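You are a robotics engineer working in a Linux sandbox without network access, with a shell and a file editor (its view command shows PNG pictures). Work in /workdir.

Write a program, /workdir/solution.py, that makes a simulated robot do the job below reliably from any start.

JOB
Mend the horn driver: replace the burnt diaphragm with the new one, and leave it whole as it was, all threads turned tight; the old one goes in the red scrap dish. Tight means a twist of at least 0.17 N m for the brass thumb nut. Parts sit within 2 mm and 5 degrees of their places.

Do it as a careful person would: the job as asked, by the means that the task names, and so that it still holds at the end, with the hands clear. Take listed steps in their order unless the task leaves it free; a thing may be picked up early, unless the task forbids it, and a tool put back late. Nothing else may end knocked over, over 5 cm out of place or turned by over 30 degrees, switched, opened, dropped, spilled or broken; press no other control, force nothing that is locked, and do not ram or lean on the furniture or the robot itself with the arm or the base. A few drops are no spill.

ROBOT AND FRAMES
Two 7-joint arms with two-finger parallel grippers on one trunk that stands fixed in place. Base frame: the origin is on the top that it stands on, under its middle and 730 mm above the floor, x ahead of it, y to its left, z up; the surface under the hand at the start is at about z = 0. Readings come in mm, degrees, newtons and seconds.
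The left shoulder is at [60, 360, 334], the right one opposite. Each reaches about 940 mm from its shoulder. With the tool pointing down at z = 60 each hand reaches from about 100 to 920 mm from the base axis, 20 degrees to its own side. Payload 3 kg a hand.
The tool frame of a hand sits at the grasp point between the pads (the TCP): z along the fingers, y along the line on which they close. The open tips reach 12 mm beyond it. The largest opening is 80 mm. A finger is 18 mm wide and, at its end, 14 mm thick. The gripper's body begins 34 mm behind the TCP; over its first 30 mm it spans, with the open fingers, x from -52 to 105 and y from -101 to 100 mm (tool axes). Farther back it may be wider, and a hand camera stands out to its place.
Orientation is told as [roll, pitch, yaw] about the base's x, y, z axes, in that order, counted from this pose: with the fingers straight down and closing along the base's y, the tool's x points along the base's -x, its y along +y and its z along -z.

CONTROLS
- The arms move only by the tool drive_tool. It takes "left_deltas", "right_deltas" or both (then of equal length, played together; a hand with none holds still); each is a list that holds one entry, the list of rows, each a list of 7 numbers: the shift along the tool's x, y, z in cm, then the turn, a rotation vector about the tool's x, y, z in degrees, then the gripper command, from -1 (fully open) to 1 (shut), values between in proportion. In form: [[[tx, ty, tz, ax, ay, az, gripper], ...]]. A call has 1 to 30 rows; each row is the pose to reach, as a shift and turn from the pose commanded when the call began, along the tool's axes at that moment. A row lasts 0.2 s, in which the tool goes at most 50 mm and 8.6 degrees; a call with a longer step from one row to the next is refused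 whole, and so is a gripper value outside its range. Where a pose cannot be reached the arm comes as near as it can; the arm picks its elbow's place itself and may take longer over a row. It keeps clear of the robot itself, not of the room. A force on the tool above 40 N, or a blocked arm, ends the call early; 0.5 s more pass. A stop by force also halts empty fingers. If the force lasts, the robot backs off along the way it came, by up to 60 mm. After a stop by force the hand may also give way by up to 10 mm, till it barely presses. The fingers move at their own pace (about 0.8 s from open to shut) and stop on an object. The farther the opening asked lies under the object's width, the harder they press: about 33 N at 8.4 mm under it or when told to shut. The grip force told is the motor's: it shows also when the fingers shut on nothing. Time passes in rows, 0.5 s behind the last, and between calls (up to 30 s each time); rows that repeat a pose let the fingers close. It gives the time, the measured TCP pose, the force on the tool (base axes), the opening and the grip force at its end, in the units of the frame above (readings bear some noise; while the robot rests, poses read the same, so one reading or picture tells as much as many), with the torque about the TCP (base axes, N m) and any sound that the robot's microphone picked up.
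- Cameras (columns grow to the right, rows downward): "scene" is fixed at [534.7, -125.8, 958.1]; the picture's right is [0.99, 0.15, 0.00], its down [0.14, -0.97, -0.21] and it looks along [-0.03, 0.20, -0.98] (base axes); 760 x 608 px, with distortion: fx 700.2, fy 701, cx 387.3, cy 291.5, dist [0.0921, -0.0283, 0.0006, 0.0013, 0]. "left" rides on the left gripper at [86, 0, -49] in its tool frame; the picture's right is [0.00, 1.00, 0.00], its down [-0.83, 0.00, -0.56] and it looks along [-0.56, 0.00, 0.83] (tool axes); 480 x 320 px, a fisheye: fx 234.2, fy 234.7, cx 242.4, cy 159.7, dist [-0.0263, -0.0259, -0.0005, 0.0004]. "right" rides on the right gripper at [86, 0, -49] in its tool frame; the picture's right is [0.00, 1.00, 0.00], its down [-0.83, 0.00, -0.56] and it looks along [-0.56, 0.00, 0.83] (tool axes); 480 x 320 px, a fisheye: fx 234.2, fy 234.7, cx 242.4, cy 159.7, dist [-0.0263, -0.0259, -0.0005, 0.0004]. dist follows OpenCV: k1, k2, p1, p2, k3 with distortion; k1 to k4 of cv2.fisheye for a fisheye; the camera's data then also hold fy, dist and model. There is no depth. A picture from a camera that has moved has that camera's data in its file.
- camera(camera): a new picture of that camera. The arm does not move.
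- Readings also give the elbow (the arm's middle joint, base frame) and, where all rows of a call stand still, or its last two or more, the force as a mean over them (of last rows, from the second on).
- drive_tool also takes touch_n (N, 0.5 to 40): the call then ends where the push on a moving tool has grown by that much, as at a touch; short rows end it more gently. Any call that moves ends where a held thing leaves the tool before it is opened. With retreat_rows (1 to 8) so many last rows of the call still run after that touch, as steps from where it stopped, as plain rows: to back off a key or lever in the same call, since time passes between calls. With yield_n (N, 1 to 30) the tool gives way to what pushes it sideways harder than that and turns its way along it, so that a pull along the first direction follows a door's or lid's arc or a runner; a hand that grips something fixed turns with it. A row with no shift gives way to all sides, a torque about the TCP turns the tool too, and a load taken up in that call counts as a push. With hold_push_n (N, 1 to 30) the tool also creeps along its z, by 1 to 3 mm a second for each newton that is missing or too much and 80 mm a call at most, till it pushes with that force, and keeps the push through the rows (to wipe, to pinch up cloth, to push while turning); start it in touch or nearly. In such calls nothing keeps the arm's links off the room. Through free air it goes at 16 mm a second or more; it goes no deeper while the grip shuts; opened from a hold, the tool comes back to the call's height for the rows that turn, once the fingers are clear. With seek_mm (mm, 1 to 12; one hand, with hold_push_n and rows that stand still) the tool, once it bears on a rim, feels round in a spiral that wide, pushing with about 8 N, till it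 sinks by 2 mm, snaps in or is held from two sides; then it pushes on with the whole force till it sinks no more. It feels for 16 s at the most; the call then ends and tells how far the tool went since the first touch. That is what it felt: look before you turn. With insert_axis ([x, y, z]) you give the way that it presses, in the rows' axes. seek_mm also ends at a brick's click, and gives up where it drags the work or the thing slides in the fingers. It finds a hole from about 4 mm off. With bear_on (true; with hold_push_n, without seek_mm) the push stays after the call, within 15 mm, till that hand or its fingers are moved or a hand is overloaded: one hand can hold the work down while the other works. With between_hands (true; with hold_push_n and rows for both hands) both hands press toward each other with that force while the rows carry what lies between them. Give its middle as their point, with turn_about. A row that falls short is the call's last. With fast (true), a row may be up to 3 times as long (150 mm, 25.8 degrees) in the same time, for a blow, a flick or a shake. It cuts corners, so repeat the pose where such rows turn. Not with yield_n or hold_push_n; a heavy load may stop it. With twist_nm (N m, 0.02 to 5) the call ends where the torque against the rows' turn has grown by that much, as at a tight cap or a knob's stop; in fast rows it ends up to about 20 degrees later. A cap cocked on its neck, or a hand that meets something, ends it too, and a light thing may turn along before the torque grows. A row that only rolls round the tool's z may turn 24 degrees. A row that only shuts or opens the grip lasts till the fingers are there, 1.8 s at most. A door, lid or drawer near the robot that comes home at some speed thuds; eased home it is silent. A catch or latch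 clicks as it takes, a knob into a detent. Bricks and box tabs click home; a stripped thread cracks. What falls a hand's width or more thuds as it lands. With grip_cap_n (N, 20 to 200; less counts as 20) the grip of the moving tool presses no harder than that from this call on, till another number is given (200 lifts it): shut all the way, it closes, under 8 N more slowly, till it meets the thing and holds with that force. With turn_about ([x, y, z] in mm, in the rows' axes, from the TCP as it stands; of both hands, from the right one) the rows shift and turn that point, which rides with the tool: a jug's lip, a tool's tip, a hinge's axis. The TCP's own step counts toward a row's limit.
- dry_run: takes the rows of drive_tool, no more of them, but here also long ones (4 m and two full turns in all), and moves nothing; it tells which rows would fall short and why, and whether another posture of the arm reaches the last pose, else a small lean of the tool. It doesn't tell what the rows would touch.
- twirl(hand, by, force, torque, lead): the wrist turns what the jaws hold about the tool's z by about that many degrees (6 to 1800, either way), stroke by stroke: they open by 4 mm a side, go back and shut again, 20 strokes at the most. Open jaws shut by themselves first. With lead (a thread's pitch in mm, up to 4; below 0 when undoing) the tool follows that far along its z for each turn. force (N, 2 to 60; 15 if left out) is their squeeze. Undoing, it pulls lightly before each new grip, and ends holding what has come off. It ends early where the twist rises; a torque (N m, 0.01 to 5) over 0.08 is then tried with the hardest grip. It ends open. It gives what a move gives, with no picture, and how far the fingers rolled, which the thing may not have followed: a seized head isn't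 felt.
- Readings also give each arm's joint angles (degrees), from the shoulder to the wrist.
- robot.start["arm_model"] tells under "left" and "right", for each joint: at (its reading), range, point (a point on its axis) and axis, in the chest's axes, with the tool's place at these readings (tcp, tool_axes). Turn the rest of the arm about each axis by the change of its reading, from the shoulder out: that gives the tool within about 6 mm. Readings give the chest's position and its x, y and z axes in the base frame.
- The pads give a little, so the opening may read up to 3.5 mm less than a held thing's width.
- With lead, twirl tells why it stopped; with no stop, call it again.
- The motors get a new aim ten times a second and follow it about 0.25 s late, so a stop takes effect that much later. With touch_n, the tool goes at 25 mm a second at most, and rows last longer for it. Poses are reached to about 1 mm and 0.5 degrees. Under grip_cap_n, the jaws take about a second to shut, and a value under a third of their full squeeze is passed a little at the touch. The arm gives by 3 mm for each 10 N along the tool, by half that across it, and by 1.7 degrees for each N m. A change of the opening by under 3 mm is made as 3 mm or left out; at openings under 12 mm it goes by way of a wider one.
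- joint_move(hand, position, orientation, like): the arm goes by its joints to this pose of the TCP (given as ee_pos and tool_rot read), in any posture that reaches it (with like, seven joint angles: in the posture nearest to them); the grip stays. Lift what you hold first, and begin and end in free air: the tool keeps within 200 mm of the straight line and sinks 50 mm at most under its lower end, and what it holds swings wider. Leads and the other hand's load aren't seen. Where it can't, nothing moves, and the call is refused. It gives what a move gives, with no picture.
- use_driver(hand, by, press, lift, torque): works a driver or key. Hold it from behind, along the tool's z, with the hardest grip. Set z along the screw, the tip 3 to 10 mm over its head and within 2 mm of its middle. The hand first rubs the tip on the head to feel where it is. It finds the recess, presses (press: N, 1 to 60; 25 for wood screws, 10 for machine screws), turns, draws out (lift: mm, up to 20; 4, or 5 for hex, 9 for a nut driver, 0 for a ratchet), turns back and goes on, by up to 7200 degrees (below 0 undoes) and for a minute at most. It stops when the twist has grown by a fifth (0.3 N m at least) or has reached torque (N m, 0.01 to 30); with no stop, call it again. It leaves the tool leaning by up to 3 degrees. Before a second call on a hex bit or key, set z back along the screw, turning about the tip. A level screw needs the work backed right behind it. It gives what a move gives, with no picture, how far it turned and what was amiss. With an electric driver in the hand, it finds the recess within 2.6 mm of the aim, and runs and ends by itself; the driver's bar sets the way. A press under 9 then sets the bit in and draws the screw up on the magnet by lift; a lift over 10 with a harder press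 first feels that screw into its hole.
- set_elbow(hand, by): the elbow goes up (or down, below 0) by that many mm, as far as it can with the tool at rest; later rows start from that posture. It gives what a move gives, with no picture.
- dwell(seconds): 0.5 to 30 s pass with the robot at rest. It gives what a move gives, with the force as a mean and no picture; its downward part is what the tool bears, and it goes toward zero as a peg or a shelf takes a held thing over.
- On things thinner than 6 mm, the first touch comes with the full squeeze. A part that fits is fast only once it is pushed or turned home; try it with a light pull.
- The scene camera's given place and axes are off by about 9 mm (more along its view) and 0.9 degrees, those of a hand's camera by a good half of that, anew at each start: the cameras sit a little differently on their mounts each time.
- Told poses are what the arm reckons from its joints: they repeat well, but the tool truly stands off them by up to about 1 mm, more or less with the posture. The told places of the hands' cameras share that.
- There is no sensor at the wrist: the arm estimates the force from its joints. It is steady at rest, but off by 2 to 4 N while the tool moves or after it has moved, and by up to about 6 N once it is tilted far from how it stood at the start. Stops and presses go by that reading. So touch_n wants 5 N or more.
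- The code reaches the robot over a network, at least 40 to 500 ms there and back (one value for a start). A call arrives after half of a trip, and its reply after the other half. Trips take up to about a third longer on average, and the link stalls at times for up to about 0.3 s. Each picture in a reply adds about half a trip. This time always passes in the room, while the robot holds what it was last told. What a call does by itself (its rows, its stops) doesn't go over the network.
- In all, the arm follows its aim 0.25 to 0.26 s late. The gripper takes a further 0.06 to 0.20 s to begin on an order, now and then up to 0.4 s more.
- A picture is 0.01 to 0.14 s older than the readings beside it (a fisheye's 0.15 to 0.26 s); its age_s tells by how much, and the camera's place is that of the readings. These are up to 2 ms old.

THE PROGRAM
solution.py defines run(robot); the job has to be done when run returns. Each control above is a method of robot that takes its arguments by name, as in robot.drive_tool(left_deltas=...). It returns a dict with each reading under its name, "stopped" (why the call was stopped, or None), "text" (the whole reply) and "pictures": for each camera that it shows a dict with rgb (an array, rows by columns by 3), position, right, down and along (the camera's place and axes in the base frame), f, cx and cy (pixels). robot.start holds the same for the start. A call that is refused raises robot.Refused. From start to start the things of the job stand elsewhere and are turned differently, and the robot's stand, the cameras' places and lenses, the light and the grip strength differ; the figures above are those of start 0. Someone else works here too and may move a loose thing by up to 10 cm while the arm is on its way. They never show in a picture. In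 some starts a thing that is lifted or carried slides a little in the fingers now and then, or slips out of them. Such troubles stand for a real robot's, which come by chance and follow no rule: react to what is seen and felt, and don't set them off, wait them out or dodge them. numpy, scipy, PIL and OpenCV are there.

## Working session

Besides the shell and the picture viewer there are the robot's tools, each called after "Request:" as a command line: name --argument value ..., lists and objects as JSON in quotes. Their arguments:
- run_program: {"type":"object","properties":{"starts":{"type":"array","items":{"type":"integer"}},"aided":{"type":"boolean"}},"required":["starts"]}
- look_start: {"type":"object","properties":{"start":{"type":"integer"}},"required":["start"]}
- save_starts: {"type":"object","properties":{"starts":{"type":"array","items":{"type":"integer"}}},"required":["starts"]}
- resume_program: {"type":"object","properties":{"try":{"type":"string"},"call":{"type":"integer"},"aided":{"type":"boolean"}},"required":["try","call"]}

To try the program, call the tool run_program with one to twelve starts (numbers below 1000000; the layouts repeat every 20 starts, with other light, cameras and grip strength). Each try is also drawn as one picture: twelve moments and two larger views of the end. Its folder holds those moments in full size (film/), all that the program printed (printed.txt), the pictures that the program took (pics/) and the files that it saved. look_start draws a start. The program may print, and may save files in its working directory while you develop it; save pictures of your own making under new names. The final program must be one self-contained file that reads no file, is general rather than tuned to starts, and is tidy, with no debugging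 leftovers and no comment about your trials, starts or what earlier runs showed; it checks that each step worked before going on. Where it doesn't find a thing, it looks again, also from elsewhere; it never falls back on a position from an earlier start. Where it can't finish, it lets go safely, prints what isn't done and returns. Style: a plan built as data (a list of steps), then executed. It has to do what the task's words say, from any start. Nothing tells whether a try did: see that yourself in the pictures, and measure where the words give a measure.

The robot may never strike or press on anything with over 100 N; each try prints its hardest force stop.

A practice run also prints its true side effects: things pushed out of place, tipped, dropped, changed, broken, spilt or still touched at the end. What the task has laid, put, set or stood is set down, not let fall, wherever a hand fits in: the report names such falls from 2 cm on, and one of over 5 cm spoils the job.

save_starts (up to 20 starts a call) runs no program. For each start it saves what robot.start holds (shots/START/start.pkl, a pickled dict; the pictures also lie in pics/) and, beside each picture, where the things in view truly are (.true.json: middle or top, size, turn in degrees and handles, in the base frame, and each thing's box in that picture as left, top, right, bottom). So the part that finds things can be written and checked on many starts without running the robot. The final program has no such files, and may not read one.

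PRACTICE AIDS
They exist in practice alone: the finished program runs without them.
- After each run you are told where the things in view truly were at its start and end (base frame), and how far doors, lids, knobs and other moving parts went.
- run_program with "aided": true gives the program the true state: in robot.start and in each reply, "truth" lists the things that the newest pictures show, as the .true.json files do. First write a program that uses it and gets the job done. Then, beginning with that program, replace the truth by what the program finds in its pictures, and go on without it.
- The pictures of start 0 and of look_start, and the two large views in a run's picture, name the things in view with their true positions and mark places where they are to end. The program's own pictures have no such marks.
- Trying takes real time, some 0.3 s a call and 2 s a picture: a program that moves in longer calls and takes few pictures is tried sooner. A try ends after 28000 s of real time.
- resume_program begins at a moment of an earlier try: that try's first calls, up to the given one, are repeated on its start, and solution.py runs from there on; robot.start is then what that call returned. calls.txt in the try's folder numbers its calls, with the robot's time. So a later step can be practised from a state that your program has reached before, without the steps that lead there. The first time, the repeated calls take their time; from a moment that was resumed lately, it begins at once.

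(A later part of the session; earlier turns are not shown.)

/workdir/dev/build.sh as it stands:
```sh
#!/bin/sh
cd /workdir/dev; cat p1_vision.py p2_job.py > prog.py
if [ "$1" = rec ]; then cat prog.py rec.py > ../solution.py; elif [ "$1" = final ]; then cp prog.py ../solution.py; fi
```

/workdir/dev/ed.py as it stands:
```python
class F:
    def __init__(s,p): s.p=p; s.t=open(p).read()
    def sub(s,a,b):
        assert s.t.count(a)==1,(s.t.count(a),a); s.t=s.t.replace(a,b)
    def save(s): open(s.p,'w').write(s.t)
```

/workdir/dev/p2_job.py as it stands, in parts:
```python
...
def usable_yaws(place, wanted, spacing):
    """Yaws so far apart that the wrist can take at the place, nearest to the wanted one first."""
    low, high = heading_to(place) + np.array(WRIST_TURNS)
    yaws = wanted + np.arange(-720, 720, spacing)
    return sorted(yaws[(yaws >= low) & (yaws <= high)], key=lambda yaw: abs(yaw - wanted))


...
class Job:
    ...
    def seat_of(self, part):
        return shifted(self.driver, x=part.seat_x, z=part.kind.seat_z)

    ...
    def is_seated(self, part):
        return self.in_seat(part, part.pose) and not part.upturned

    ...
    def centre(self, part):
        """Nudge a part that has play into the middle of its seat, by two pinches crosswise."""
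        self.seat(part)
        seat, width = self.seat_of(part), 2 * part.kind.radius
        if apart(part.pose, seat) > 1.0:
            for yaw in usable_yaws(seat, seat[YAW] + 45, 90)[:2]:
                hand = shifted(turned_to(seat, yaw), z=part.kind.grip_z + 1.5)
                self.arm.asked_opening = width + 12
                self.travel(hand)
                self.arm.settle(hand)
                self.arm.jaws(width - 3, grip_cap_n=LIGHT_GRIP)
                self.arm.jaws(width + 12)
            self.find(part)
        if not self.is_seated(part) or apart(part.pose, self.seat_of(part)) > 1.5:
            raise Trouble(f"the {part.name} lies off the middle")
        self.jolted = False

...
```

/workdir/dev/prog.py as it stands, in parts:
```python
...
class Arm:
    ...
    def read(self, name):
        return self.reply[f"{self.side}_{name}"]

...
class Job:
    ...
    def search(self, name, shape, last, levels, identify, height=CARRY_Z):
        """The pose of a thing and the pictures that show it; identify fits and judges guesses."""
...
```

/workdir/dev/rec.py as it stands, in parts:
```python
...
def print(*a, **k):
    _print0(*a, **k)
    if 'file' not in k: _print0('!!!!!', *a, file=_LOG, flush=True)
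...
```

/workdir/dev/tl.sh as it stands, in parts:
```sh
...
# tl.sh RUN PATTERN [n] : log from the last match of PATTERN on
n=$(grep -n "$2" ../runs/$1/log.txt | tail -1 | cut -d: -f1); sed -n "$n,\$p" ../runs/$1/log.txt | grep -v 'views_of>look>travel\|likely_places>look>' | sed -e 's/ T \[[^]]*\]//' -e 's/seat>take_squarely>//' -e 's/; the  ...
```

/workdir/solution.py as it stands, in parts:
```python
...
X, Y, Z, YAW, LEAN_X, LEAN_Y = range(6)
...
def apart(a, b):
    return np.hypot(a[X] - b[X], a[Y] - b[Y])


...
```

View /workdir/runs/024_start124/film.png

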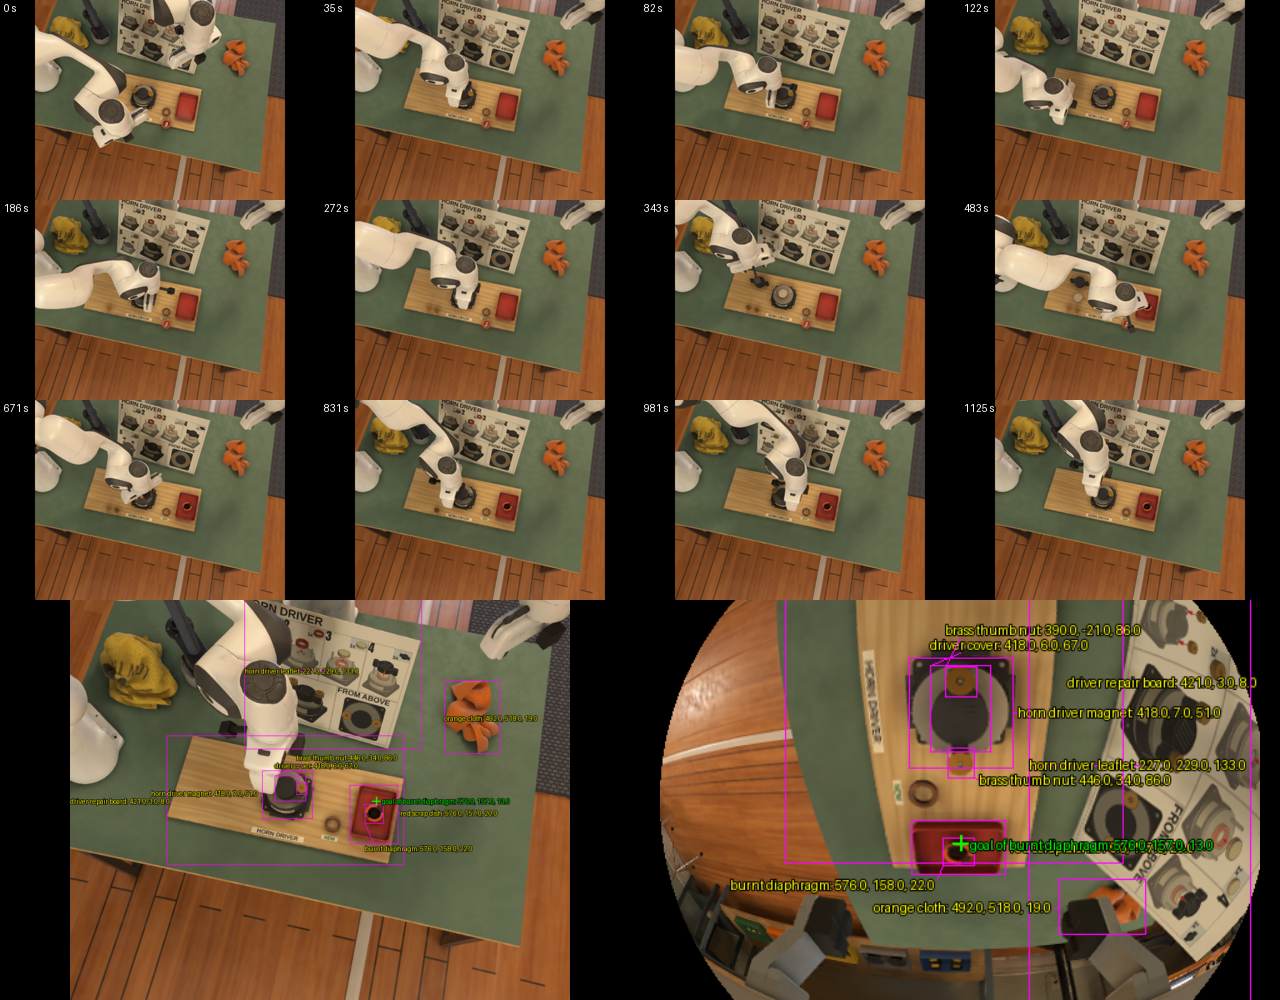

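```bash
cd /workdir/dev; grep -l -i 'twist\|torque' e*.py x*.py t*.py; grep -n 'bears_twist' ../runs/024_start130/log.txt | sed -e 's/tighten>bears_twist>//' | cut -c1-200; grep -c . ../runs/024_start130/calls.txt; tail -5 ../runs/024_start130/log.txt | cut -c1-200; ls ../runs | head -40
```

```text
e4.py
e5.py
376:312 t 837.5 stroke 20 {'grip_cap_n': 38.0} [387.3, -20.4, 93.6] [0.1, 0.1, 31.3] F [1.9, -0.3, 0.7] T [-0.19, 0.16, 0.02] op 23.7 33.1 j [138, 59, 41, -26]  
377:313 t 841.2 stroke 9 {'grip_cap_n': 38.0} [387.4, -20.4, 93.2] [0.0, 0.2, 64.2] F [-1.2, 1.1, 2.1] T [-0.42, -0.2, 0.09] op 23.7 32.6 j [139, 54, 38, -55]  
378:314 t 842.8 jaws 1  [387.5, -20.4, 93.2] [0.0, 0.2, 64.1] F [0.1, 1.3, 1.7] T [-0.4, 0.01, 0.1] op 34.6 0.0 j [139, 54, 38, -55]  
379:315 t 845.8 stroke 8 {'grip_cap_n': 38.0} [387.3, -20.3, 93.2] [0.0, 0.1, 57.6] F [1.5, 0.2, 1.3] T [-0.27, -0.15, 0.22] op 23.7 32.8 j [138, 55, 38, -49]  
380:316 t 847.2 jaws 1  [387.2, -20.3, 93.2] [0.0, 0.1, 57.0] F [1.1, 0.4, 1.4] T [-0.27, -0.11, -0.04] op 34.6 0.1 j [138, 55, 38, -49]  
381:317 t 850.4 stroke 8 {'grip_cap_n': 38.0} [387.4, -20.3, 93.3] [0.0, 0.2, 50.5] F [2.1, 0.3, -0.2] T [-0.36, 0.11, 0.34] op 23.9 32.8 j [138, 55, 39, -42]  
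382:318 t 851.9 jaws 1  [387.4, -20.3, 93.3] [0.0, 0.2, 49.9] F [1.6, 0.6, -0.3] T [-0.33, 0.09, 0.09] op 34.1 0.1 j [138, 55, 39, -42]  
448:373 t 1014.4 stroke 20 {'grip_cap_n': 38.0} [442.8, 34.8, 93.6] [0.1, 0.0, 31.0] F [0.8, 0.3, 0.2] T [-0.3, -0.09, 0.18] op 23.7 32.8 j [122, 60, 50, -24]  
449:374 t 1018.1 stroke 9 {'grip_cap_n': 38.0} [442.4, 35.0, 93.5] [0.0, 0.1, 64.1] F [1.6, -0.8, 1.3] T [-0.15, -0.03, 0.26] op 23.7 32.8 j [123, 55, 46, -54]  
450:375 t 1019.5 jaws 1  [442.5, 35.0, 93.5] [0.0, 0.1, 63.8] F [2.1, -1.2, 1.4] T [-0.1, 0.07, 0.18] op 34.6 0.1 j [123, 55, 46, -54]  
451:376 t 1022.9 stroke 8 {'grip_cap_n': 38.0} [442.3, 34.4, 93.3] [0.0, 0.1, 57.5] F [1.0, -1.0, 0.1] T [-0.19, -0.03, 0.33] op 23.7 32.9 j [123, 56, 47, -48]  
452:377 t 1024.3 jaws 1  [442.3, 34.5, 93.3] [0.0, 0.1, 56.9] F [0.8, -0.7, 0.2] T [-0.2, -0.02, 0.07] op 34.6 0.1 j [123, 56, 47, -47]  
453:378 t 1027.9 stroke 8 {'grip_cap_n': 38.0} [442.5, 34.7, 93.3] [0.0, 0.0, 50.7] F [1.3, -0.6, 0.9] T [-0.28, -0.04, 0.34] op 23.9 33.4 j [123, 57, 48, -42]  
454:379 t 1029.4 jaws 1  [442.6, 34.7, 93.3] [0.0, 0.1, 50.1] F [0.9, -0.3, 0.7] T [-0.27, -0.01, 0.02] op 34.8 0.0 j [123, 57, 48, -41]  
397
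395 t 1072.9 inspect>find_driver>search>views_of>look>travel>move>move 17  [435.5, 27.9, 135.4] [0.1, 0.4, 44.9] F [1.0, -1.0, 0.2] T [-0.16, 0.01, 0.05] op 79.8 0.1 j [125, 53, 51, -34]  
396 PIC 88 inspect>find_driver>search>views_of>look>snap
    DRIVER [414.3, 7.2, 0.6, 44.7, 0.0, 0.0] None mount [0.7, -1.0, 4.8, 0.1, 0.3, 0.2]
397 t 1076.3 inspect>travel>move>move 7  [414.4, 7.8, 289.7] [0.1, 0.4, 45.0] F [0.5, -1.4, 2.0] T [-0.09, -0.14, -0.05] op 79.8 0.1 j [127, 38, 65, -27]  
!!!!! The horn driver is mended.
002_start0
003_start0
004_start0
004_start12
005_start14
005_start18
005_start2
005_start5
005_start7
005_start9
006_start1
006_start14
006_start9
008_start20
008_start21
008_start22
008_start23
008_start24
008_start25
008_start26
008_start27
008_start28
008_start29
008_start30
008_start31
009_start20
010_start20
011_start32
011_start33
011_start34
011_start35
011_start36
011_start37
011_start38
011_start39
011_start40
011_start42
012_start41
012_start43
012_start44
```

```bash
cd /workdir/dev; cat > chk2.py <<'E'
import sys,re,glob,numpy as np
A=[]
for d in sorted(glob.glob('/workdir/runs/%s*'%sys.argv[1])):
    L=open(d+'/log.txt').read().splitlines()
    tw=[];cur=[];prev=None
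    for l in L:
        if l.startswith('====='):
            if cur: tw.append(cur); cur=[]
        m=re.search(r'\] \[([^]]*)\] F .* T \[([^]]*)\] op (\S+) (\S+)',l)
        if m and 'bears_twist' in l:
            y=float(m.group(1).split(',')[2]); t=float(m.group(2).split(',')[2])
            if 'bears_twist>jaws' in l: cur.append('%.2f/%.2f'%(prev[0]-t,(prev[1]-y)/1.7)); A.append((len(cur),prev[0]-t,(prev[1]-y)/1.7))
            else: g=m.group(4)
            prev=t,y
    print(d[-8:],g,' | '.join(' '.join(c) for c in tw))
A=np.array(A); print(np.corrcoef(A[:,1],A[:,2])[0,1])
for k in range(1,6): print(k,(A[:,0]==k).sum(),A[A[:,0]==k,1:].mean(0).round(2),A[A[:,0]==k,1:].std(0).round(2))
E
python3 chk2.py 024_; cat e5.py | head -60
```

```text
start120 33.1 0.12/0.35 0.19/0.35 0.27/0.35 0.20/0.35 0.14/0.00 0.05/0.00 0.46/0.47 | 0.12/0.12 0.25/0.29 0.34/0.35
start121 36.7 0.27/0.35 0.23/0.06 | 0.18/0.29 0.34/0.35 0.24/0.35
start122 38.6 0.09/0.18 0.23/0.29 0.25/0.35 | 0.06/0.06 0.31/0.35 0.24/0.35
start123 41.6 0.36/0.35 0.21/0.35 0.24/0.06 | 0.05/0.00 0.22/0.35 0.33/0.35
start124 39.7 0.21/0.41 0.10/0.00 0.20/0.35 0.35/0.41 0.27/0.35 | 0.17/0.06 0.12/0.06 0.40/0.53 0.32/0.35
start125 37.0 0.08/0.00 0.16/0.35 0.52/0.35 0.37/0.29 | 0.05/0.00 0.22/0.29 0.44/0.47
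start126 36.4 0.05/0.06 0.23/0.35 0.20/0.35 0.34/0.24 | 0.17/0.29 0.27/0.35 0.23/0.35
start127 40.4 0.33/0.35 0.22/0.35 -0.01/0.00 0.22/0.29 0.31/0.35 | 0.31/0.29 0.13/0.35 0.02/0.00 0.26/0.35
start128 41.1 0.17/0.12 0.13/0.29 0.05/0.00 0.23/0.29 0.28/0.35 | 0.22/0.35 0.14/0.00 0.04/0.00 0.40/0.53
start129 39.5 0.21/0.41 -0.03/0.06 0.31/0.35 0.36/0.35 | 0.10/0.06 0.16/0.06 0.41/0.35 0.29/0.35
start130 33.4 -0.01/0.06 0.26/0.35 0.25/0.35 | 0.08/0.18 0.26/0.35 0.32/0.35
start131 41.1 0.19/0.18 0.14/0.06 0.19/0.12 0.38/0.41 0.28/0.29 | 0.36/0.29 0.18/0.29 0.07/0.29 0.19/0.29 0.30/0.29
0.7566062931965573
1 24 [0.16 0.2 ] [0.1  0.14]
2 24 [0.19 0.25] [0.08 0.14]
3 23 [0.24 0.28] [0.14 0.16]
4 13 [0.3  0.35] [0.07 0.07]
5 6 [0.26 0.27] [0.06 0.13]
def tz(A): return A.last['right_torque'][2]
def nut(A,c):
    r=A.r.camera(camera='right')
    t=min([t for t in r['truth'] if 'nut' in t['name']],key=lambda t:np.linalg.norm(np.array(t['centre'][:2])-c))
    b=[t['yaw'] for t in r['truth'] if 'magnet' in t['name']]
    return t['yaw'],t['centre'][2],b
def run(robot):
    L=Arm(robot,'left'); A=Arm(robot,'right')
    L.go([L.pos[0],L.pos[1],420]); L.go([520,480,420])
    c=np.array([389.6,-20.8])
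    A.go([*c,200],45,36); A.go([*c,120],45,hold=1)
    out=[]
    for i in range(12):
        A.roll(5,step=2.5); out.append(tz(A))
    log('free cw',out); out=[]
    for i in range(6):
        A.roll(-10,step=2.5); out.append(tz(A))
    log('free ccw',out)
    for tw in (0.06,0.1,0.15):
        A.roll(-60); A.roll(10,step=5); A.roll(90,step=3,twist_nm=tw); A.show('free twist %g'%tw); A.go(None,45)
    A.go([*c,93.5],45,step=10,hold=1); A.jaws(0,grip_cap_n=20); A.show('shut')
    for i in range(10):
        A.roll(-2,step=2); log('undo',A.yaw,tz(A),nut(A,c))
    A.roll(-30,step=6); log('undo',A.yaw,tz(A),nut(A,c))
    A.roll(24,step=6); log('do',A.yaw,tz(A),nut(A,c))
    for i in range(26):
        A.roll(3,step=3); log('do',A.yaw,tz(A),nut(A,c),A.opening,A.last['right_finger_force'],A.last.get('sound',''),A.last['stopped'])
    log(A.last['text'])
    A.jaws(36); A.show('open'); A.go(None,60); A.jaws(0,grip_cap_n=200); A.show('hard')
    for i in range(14):
        A.roll(4,step=4); log('hard',A.yaw,tz(A),nut(A,c),A.opening,A.last['right_finger_force'],[k for k in A.last['text'].split('\n') if 'sound' in k or 'crack' in k],A.last['stopped'])
    A.jaws(36); A.go([*c,130])
```

```bash
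cd /workdir/dev; for r in 120 124; do awk '/===== seat felt pad/,/===== seat cover/' ../runs/024_start$r/log.txt | grep -v 'views_of\|PIC' | sed -e 's/ T \[[^]]*\]//' -e 's/; the commanded pose.*//' -e 's/move>move/mv/' -e 's/ j \[[^]]*\]//' | cut -c1-170 | tail -n +12; done
```

```text
220 t 515.3 seat>take_squarely>take>rise>mv 8  [351.0, -102.8, 135.9] [0.1, 0.1, 45.2] F [-2.5, -0.2, -2.3] op 28.8 17.7  
221 t 517.4 seat>look_before>look>travel>mv 7  [436.5, 26.7, 134.7] [-0.1, 0.1, 45.2] F [-1.3, -0.2, -1.5] op 28.8 17.5  
    DRIVER [415.8, 5.1, 0.3, 45.1, 0.0, 0.0] None mount [7.0, -2.8, 1.2, -0.0, 0.4, -0.3]
    HOLD [0.7, 0.0, -16.1, 0.0, 0.0, -0.1]
    HELD felt pad  [437.0, 27.2, 118.6, 45.2, -0.1, -0.1]
223 t 519.1 seat>travel>mv 3  [415.0, 4.7, 134.6] [0.0, 0.1, 45.2] F [-1.9, -0.6, -2.2] op 28.8 17.8  
224 t 521.8 seat>travel>mv 10 {'touch_n': 10} [414.4, 4.8, 94.5] [-0.1, 0.1, 45.2] F [-3.1, -0.3, -1.5] op 28.8 17.7  
225 t 523.9 seat>mv 7 {'touch_n': 6} [414.6, 5.2, 86.7] [-0.1, 0.1, 45.2] F [-1.2, 1.7, -2.1] op 28.8 18.2  
226 t 524.9 seat>settle>move 2  [415.5, 4.0, 86.8] [-0.1, 0.1, 45.2] F [-0.5, 2.4, -2.4] op 28.8 17.7  
227 t 526.0 seat>settle>move 2  [414.6, 5.0, 86.5] [-0.1, 0.1, 45.2] F [0.0, 2.8, -3.2] op 28.8 17.6  
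228 t 528.5 seat>mv 11 {'touch_n': 6} [414.8, 5.0, 79.1] [-0.1, 0.1, 45.2] F [-1.2, 0.9, -2.0] op 28.8 17.2 STOP stopped in row 9 (right hand): the force on the tool chan
229 t 529.8 seat>release>jaws 1  [414.8, 4.9, 79.0] [-0.1, 0.1, 45.2] F [-1.1, 0.8, -2.2] op 52.6 0.1  
230 t 531.5 seat>release>mv 5  [414.6, 5.2, 103.0] [0.0, 0.1, 45.2] F [-0.6, 1.7, -2.0] op 52.6 0.2  
231 t 533.8 seat>release>jaws 1 {'grip_cap_n': 21.0} [414.6, 5.2, 102.8] [0.0, 0.1, 45.2] F [-0.6, 1.8, -2.1] op 27.7 0.1  
232 t 535.3 seat>release>rise>mv 4  [414.8, 5.0, 134.5] [0.0, 0.1, 45.2] F [-1.7, 2.7, -2.5] op 27.7 0.1  
    PADOFF [-1.2, -1.7]
    DRIVER [415.8, 5.2, 0.3, 45.0, 0.0, 0.0] None mount [7.0, -2.8, 1.2, -0.0, 0.4, -0.3]
    FOUND s=0.88 c=0.99 felt pad  [414.6, 3.6, 63.3, 45.0, 0.0, 0.0]
===== centre felt pad real 2141
    PADOFF [-1.2, -1.4]
    DRIVER [415.8, 4.9, 0.3, 45.0, 0.0, 0.0] None mount [7.0, -2.8, 1.2, -0.0, 0.4, -0.3]
    FOUND s=0.92 c=0.99 felt pad  [414.6, 3.5, 63.3, 45.0, 0.0, 0.0]
241 t 555.7 centre>travel>mv 7  [416.3, 4.9, 134.8] [0.3, 0.0, 90.2] F [-0.4, 1.1, -1.9] op 51.8 0.1  
242 t 558.7 centre>travel>mv 12 {'touch_n': 10} [415.8, 4.5, 80.2] [0.3, 0.1, 90.1] F [-0.9, 0.4, -0.4] op 51.8 0.0  
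243 t 559.8 centre>settle>move 2  [415.8, 4.5, 80.3] [0.3, 0.1, 90.1] F [-0.7, 0.5, -0.5] op 51.8 0.2  
244 t 561.0 centre>settle>move 2  [416.0, 5.4, 80.3] [0.3, 0.1, 90.1] F [-1.4, 1.4, -0.3] op 51.8 0.1  
245 t 562.5 centre>jaws 1 {'grip_cap_n': 21.0} [416.0, 5.4, 80.3] [0.3, 0.0, 90.1] F [-1.3, 1.6, -0.1] op 37.4 1.7  
246 t 563.6 centre>jaws 1  [416.0, 5.4, 80.2] [0.3, 0.1, 90.1] F [-1.4, 1.5, -0.2] op 52.2 0.0  
247 t 565.3 centre>travel>rise>mv 5  [415.8, 5.6, 135.2] [0.3, 0.0, 90.1] F [-0.1, 1.5, -1.8] op 52.2 0.1  
248 t 568.6 centre>travel>mv 13  [416.3, 5.3, 135.2] [0.1, 0.1, 0.1] F [-2.4, -1.2, -1.7] op 52.2 0.0  
249 t 571.7 centre>travel>mv 12 {'touch_n': 10} [416.2, 5.5, 80.4] [0.1, 0.1, 0.2] F [0.7, 0.5, -2.4] op 52.2 0.1  
250 t 572.8 centre>settle>move 2  [416.1, 4.7, 80.4] [0.1, 0.1, 0.2] F [0.7, 0.3, -1.6] op 52.2 0.0  
251 t 574.3 centre>jaws 1 {'grip_cap_n': 21.0} [416.0, 4.8, 80.3] [0.1, 0.1, 0.2] F [0.6, 0.4, -1.3] op 36.4 2.1 STOP stopped in row 1 (right hand): the held thing left t
252 t 575.6 centre>jaws 1  [415.9, 4.8, 80.2] [0.1, 0.1, 0.2] F [0.5, 0.4, -1.5] op 52.6 0.0  
    PADOFF [-1.1, -1.3]
    DRIVER [415.5, 5.3, 0.3, 45.1, 0.0, 0.0] None mount [7.0, -2.8, 1.2, -0.0, 0.4, -0.3]
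    FOUND s=0.86 c=0.99 felt pad  [414.4, 4.0, 63.3, 45.1, 0.0, 0.0]
!!!!! centre felt pad: the felt pad lies off the middle
259 t 589.2 recover>jaws 1  [435.3, 25.1, 135.1] [0.0, 0.1, 45.0] F [-1.3, 0.1, -0.7] op 79.9 0.2  
    PADOFF [-1.1, -1.3]
    DRIVER [415.7, 5.2, 0.3, 45.0, 0.0, 0.0] None mount [7.0, -2.8, 1.2, -0.0, 0.4, -0.3]
    FOUND s=0.96 c=0.99 felt pad  [414.6, 3.9, 63.3, 45.0, 0.0, 0.0]
264 t 600.1 centre>travel>mv 7  [416.0, 4.6, 134.8] [0.0, 0.1, 90.1] F [-1.8, 1.3, -0.9] op 52.2 0.2  
265 t 603.2 centre>travel>mv 12 {'touch_n': 10} [415.9, 4.8, 80.1] [0.0, 0.1, 90.0] F [-1.9, 2.8, -0.8] op 52.2 0.1  
266 t 604.3 centre>settle>move 2  [416.0, 4.7, 80.2] [0.0, 0.1, 90.0] F [-1.9, 2.8, -0.8] op 52.2 0.2  
267 t 605.4 centre>settle>move 2  [415.2, 5.6, 79.8] [0.0, 0.1, 90.0] F [-2.1, 1.8, 0.8] op 52.2 0.0  
268 t 606.9 centre>jaws 1 {'grip_cap_n': 21.0} [415.2, 5.7, 80.0] [-0.1, 0.1, 90.0] F [-2.1, 1.9, 0.8] op 32.0 2.0 STOP stopped in row 1 (right hand): the held thing left
269 t 608.0 centre>jaws 1  [415.2, 5.7, 80.0] [-0.1, 0.1, 90.0] F [-2.1, 1.8, 0.8] op 52.2 0.1  
270 t 609.6 centre>travel>rise>mv 5  [415.1, 6.0, 135.0] [0.0, 0.1, 90.0] F [0.1, -1.5, -1.1] op 52.2 0.0  
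271 t 612.9 centre>travel>mv 13  [415.6, 5.6, 135.2] [0.1, 0.1, -0.1] F [-2.9, 0.3, -2.5] op 52.2 0.0  
272 t 616.0 centre>travel>mv 12 {'touch_n': 10} [416.1, 5.3, 81.1] [0.1, 0.0, 0.0] F [-1.5, 1.0, -1.1] op 52.2 0.0  
273 t 617.5 centre>jaws 1 {'grip_cap_n': 21.0} [416.1, 5.3, 81.2] [0.1, 0.0, 0.0] F [-1.6, 1.0, -1.0] op 36.4 2.6 STOP stopped in row 1 (right hand): the held thing left 
274 t 618.6 centre>jaws 1  [416.1, 5.3, 81.1] [0.1, 0.0, 0.0] F [-1.4, 0.9, -1.2] op 52.2 0.0  
    PADOFF [-0.6, -1.0]
    DRIVER [415.9, 5.1, 0.3, 45.1, 0.0, 0.0] None mount [7.0, -2.8, 1.2, -0.0, 0.4, -0.3]
    FOUND s=0.80 c=0.99 felt pad  [415.3, 4.1, 63.3, 45.1, 0.0, 0.0]
===== seat cover real 2353
231 t 567.7 seat>take_squarely>take>rise>mv 8  [353.3, -102.3, 134.9] [0.2, 0.0, 45.3] F [0.7, 0.1, 0.3] op 27.7 18.8  
232 t 569.9 seat>look_before>look>travel>mv 7  [438.9, 28.1, 134.0] [0.2, 0.0, 45.3] F [1.4, -0.7, 0.4] op 27.7 19.4  
    DRIVER [417.7, 6.8, 0.3, 45.2, 0.0, 0.0] None mount [1.9, -3.3, 3.0, -0.0, 0.4, -0.2]
    HOLD [0.3, 0.0, -16.0, 0.0, 0.0, 0.0]
    HELD felt pad  [439.1, 28.4, 118.0, 45.3, 0.1, 0.1]
234 t 571.9 seat>travel>mv 3  [417.7, 6.3, 135.2] [0.2, 0.0, 45.3] F [2.4, -0.4, -0.4] op 27.7 18.9  
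235 t 574.7 seat>travel>mv 10 {'touch_n': 10} [417.4, 6.4, 94.3] [0.2, 0.0, 45.3] F [1.6, -0.5, 1.3] op 27.7 19.2  
236 t 576.9 seat>mv 7 {'touch_n': 6} [417.5, 6.7, 86.5] [0.2, 0.0, 45.3] F [2.0, -0.3, 1.1] op 27.7 19.4  
237 t 579.6 seat>mv 11 {'touch_n': 6} [417.6, 6.5, 79.1] [0.2, 0.0, 45.3] F [-0.2, 0.3, 1.9] op 27.7 18.7 STOP stopped in row 9 (right hand): the force on the tool change
238 t 581.0 seat>release>jaws 1  [417.6, 6.5, 79.0] [0.2, 0.0, 45.3] F [-0.1, 0.2, 1.6] op 51.7 0.0  
239 t 582.8 seat>release>mv 5  [417.7, 6.6, 103.6] [0.2, 0.0, 45.3] F [0.5, -0.4, -0.1] op 51.7 0.0  
240 t 584.6 seat>release>jaws 1 {'grip_cap_n': 21.0} [417.7, 6.6, 103.4] [0.2, 0.0, 45.3] F [0.6, -0.4, -0.1] op 28.9 0.0  
241 t 586.2 seat>release>rise>mv 4  [417.4, 6.4, 134.9] [0.2, -0.1, 45.3] F [1.4, 0.1, 0.8] op 28.9 0.0  
    PADOFF [0.6, -1.0]
    DRIVER [417.9, 7.0, 0.3, 45.2, 0.0, 0.0] None mount [1.9, -3.3, 3.0, -0.0, 0.4, -0.2]
    FOUND s=0.90 c=1.00 felt pad  [418.5, 6.0, 63.3, 45.2, 0.0, 0.0]
===== centre felt pad real 2283
    PADOFF [0.4, -1.0]
    DRIVER [417.9, 7.0, 0.3, 45.2, 0.0, 0.0] None mount [1.9, -3.3, 3.0, -0.0, 0.4, -0.2]
    FOUND s=0.86 c=1.00 felt pad  [418.3, 6.0, 63.3, 45.2, 0.0, 0.0]
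250 t 607.6 centre>travel>mv 7  [417.8, 6.6, 135.1] [-0.1, -0.1, 90.1] F [2.2, 0.3, 1.5] op 52.4 0.0  
251 t 610.8 centre>travel>mv 12 {'touch_n': 10} [417.3, 6.7, 80.4] [0.0, -0.1, 90.0] F [1.4, 0.4, 1.7] op 52.4 0.1  
252 t 612.1 centre>settle>move 2  [417.9, 7.6, 80.2] [-0.1, -0.1, 90.0] F [1.7, 0.6, 1.6] op 52.4 0.1  
253 t 613.3 centre>settle>move 2  [418.9, 6.7, 80.2] [-0.1, -0.1, 90.0] F [1.8, 0.7, 0.7] op 52.4 0.0  
254 t 614.9 centre>jaws 1 {'grip_cap_n': 21.0} [418.8, 6.3, 80.2] [-0.1, -0.1, 90.0] F [2.2, 0.9, 0.6] op 37.2 11.9  
255 t 616.1 centre>jaws 1  [418.7, 6.2, 80.2] [-0.1, -0.1, 90.0] F [2.4, 0.9, 0.3] op 51.7 0.1  
256 t 618.0 centre>travel>rise>mv 5  [418.0, 6.5, 134.7] [-0.1, -0.1, 90.0] F [1.5, 0.1, 1.1] op 51.7 0.1  
257 t 621.4 centre>travel>mv 13  [418.0, 6.8, 134.9] [0.0, 0.0, 0.2] F [0.3, 0.6, 0.7] op 51.7 0.1  
258 t 624.6 centre>travel>mv 12 {'touch_n': 10} [418.0, 6.7, 80.3] [0.0, 0.0, 0.2] F [0.3, 0.2, 1.7] op 51.7 0.1  
259 t 626.2 centre>jaws 1 {'grip_cap_n': 21.0} [417.9, 6.6, 80.3] [0.0, 0.0, 0.2] F [0.2, 0.2, 1.9] op 36.9 2.5  
260 t 627.6 centre>jaws 1  [417.9, 6.6, 80.3] [0.0, 0.0, 0.2] F [0.4, 0.2, 1.7] op 52.4 0.1  
    PADOFF [1.3, -0.8]
    DRIVER [417.9, 6.9, 0.3, 45.3, 0.0, 0.0] None mount [1.9, -3.3, 3.0, -0.0, 0.4, -0.2]
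    FOUND s=0.92 c=1.00 felt pad  [419.2, 6.1, 63.3, 45.3, 0.0, 0.0]
!!!!! centre felt pad: the felt pad lies off the middle
267 t 641.8 recover>jaws 1  [439.9, 27.0, 134.7] [-0.1, 0.0, 45.1] F [-0.4, -0.6, 1.5] op 80.2 0.1  
    PADOFF [1.4, -0.9]
    DRIVER [417.9, 7.0, 0.3, 45.2, 0.0, 0.0] None mount [1.9, -3.3, 3.0, -0.0, 0.4, -0.2]
    FOUND s=0.90 c=1.00 felt pad  [419.3, 6.1, 63.3, 45.2, 0.0, 0.0]
272 t 653.6 centre>travel>mv 7  [418.0, 7.2, 135.4] [-0.2, -0.1, 90.3] F [1.6, 0.4, 0.7] op 52.1 0.0  
273 t 656.8 centre>travel>mv 12 {'touch_n': 10} [417.3, 7.2, 81.0] [-0.2, 0.0, 90.2] F [0.8, -0.1, 1.3] op 52.1 0.1  
274 t 658.1 centre>settle>move 2  [418.2, 6.3, 80.9] [-0.2, 0.0, 90.2] F [0.7, 0.2, 1.8] op 52.1 0.0  
275 t 659.3 centre>settle>move 2  [418.0, 7.8, 81.1] [-0.2, 0.0, 90.2] F [1.0, -0.8, 2.0] op 52.1 0.1  
276 t 660.9 centre>jaws 1 {'grip_cap_n': 21.0} [417.9, 7.8, 81.0] [-0.2, 0.0, 90.2] F [0.9, -0.6, 1.9] op 37.2 1.4  
277 t 662.2 centre>jaws 1  [417.9, 7.8, 81.0] [-0.2, 0.0, 90.2] F [1.0, -0.7, 2.0] op 52.4 0.1  
278 t 664.0 centre>travel>rise>mv 5  [417.8, 7.2, 135.3] [-0.2, -0.1, 90.2] F [1.7, 0.0, 0.7] op 52.4 0.0  
279 t 667.4 centre>travel>mv 13  [417.8, 7.7, 135.6] [0.2, 0.1, 0.5] F [0.3, 0.2, 1.3] op 52.4 0.1  
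280 t 670.6 centre>travel>mv 12 {'touch_n': 10} [417.7, 7.4, 80.1] [0.2, 0.1, 0.6] F [1.1, -0.3, 2.3] op 52.4 0.1  
281 t 671.8 centre>settle>move 2  [418.5, 6.9, 80.4] [0.2, 0.1, 0.6] F [1.3, 0.4, 2.2] op 52.4 0.2  
282 t 673.0 centre>settle>move 2  [417.7, 7.5, 80.3] [0.2, 0.1, 0.6] F [1.4, -0.3, 1.9] op 52.4 0.0  
283 t 674.8 centre>jaws 1 {'grip_cap_n': 21.0} [417.8, 7.4, 80.3] [0.2, 0.1, 0.6] F [1.4, -0.3, 1.9] op 35.0 3.8 STOP stopped in row 1 (right hand): the held thing left t
284 t 676.0 centre>jaws 1  [417.8, 7.5, 80.3] [0.2, 0.1, 0.6] F [1.4, -0.2, 1.9] op 52.1 0.0  
    PADOFF [0.8, -0.0]
    DRIVER [417.8, 6.9, 0.3, 45.4, 0.0, 0.0] None mount [1.9, -3.3, 3.0, -0.0, 0.4, -0.2]
    FOUND s=0.82 c=1.00 felt pad  [418.6, 6.9, 63.3, 45.4, 0.0, 0.0]
===== seat cover real 2475
```

```bash
cd /workdir/dev; cat > /tmp/e.py <<'E'
from ed import F
j=F('p2_job.py')
j.sub('''        seat, width = self.seat_of(part), 2 * part.kind.radius
        if apart(part.pose, seat) > 1.0:
            for yaw in usable_yaws(seat, seat[YAW] + 45, 90)[:2]:
''','''        for _ in range(3):
            seat, width = self.seat_of(part), 2 * part.kind.radius
            if apart(part.pose, seat) < 1.1 or not self.is_seated(part):
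                break
            for yaw in usable_yaws(seat, seat[YAW] + 45, 90)[:2]:
''')
j.save()
E
PYTHONPATH=. python3 /tmp/e.py; ./build.sh rec; timeout 500 python3 mock.py a | tail -3; cat stress.py; (echo; echo '_SEED, _P = 3, 0.13'; cat stress.py) >> ../solution.py
```

```text
The horn driver is mended.
clock 801 calls 284 pics 89 {'n0': ([-39.0, -0.0, 79.0], 6.06), 'n1': ([39.0, 0.0, 79.0], 6.06), 'cover': ([0.0, 0.0, 55.0], None), 'pad': ([0.0, 0.0, 63.0], None), 'burnt': ([218.4, -5.2, 13.0], None), 'new': ([0.0, 0.0, 49.0], None)}
real 41.121076345443726


# ======== development stress test: lets carried parts fall at random
_move0 = Job.move; _rng = None
def _move(self, pose, **o):
    global _rng
    if _rng is None: _rng = np.random.default_rng(int(abs(self.robot.start['pictures']['scene']['rgb'][::7, ::7].astype(int).sum())) + _SEED)
    aim = self.arm.aim; d = np.linalg.norm((pose - aim)[:3])
    if self.held is not None and 'touch_n' not in o and d > 35 and max(pose[Z], aim[Z]) < 150 and _rng.random() < _P:
        change = pose - aim
        n = int(max(d / o.get('step', 30), (abs(change[YAW]) + tilt_of(change)) / 8)) + 2
        poses = [*np.linspace(aim, pose, n)[1:], pose][:26]
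        k = int(_rng.integers(len(poses)))
        if _rng.random() < 0.5: k = int(np.argmin([apart(p, self.driver) for p in poses]))
        poses = (poses + [poses[-1]] * 3)[:k + 4]
        wide = 2 * self.held.kind.radius + 10
        _log('#### DROP', self.held.name, _r(to_local(self.driver, poses[k][:3])))
        self.arm.drive([(p, self.arm.asked_opening if i < k else wide) for i, p in enumerate(poses)])
        self.arm.jaws(0)
        self.check_held()
    return _move0(self, pose, **o)
Job.move = _move
```

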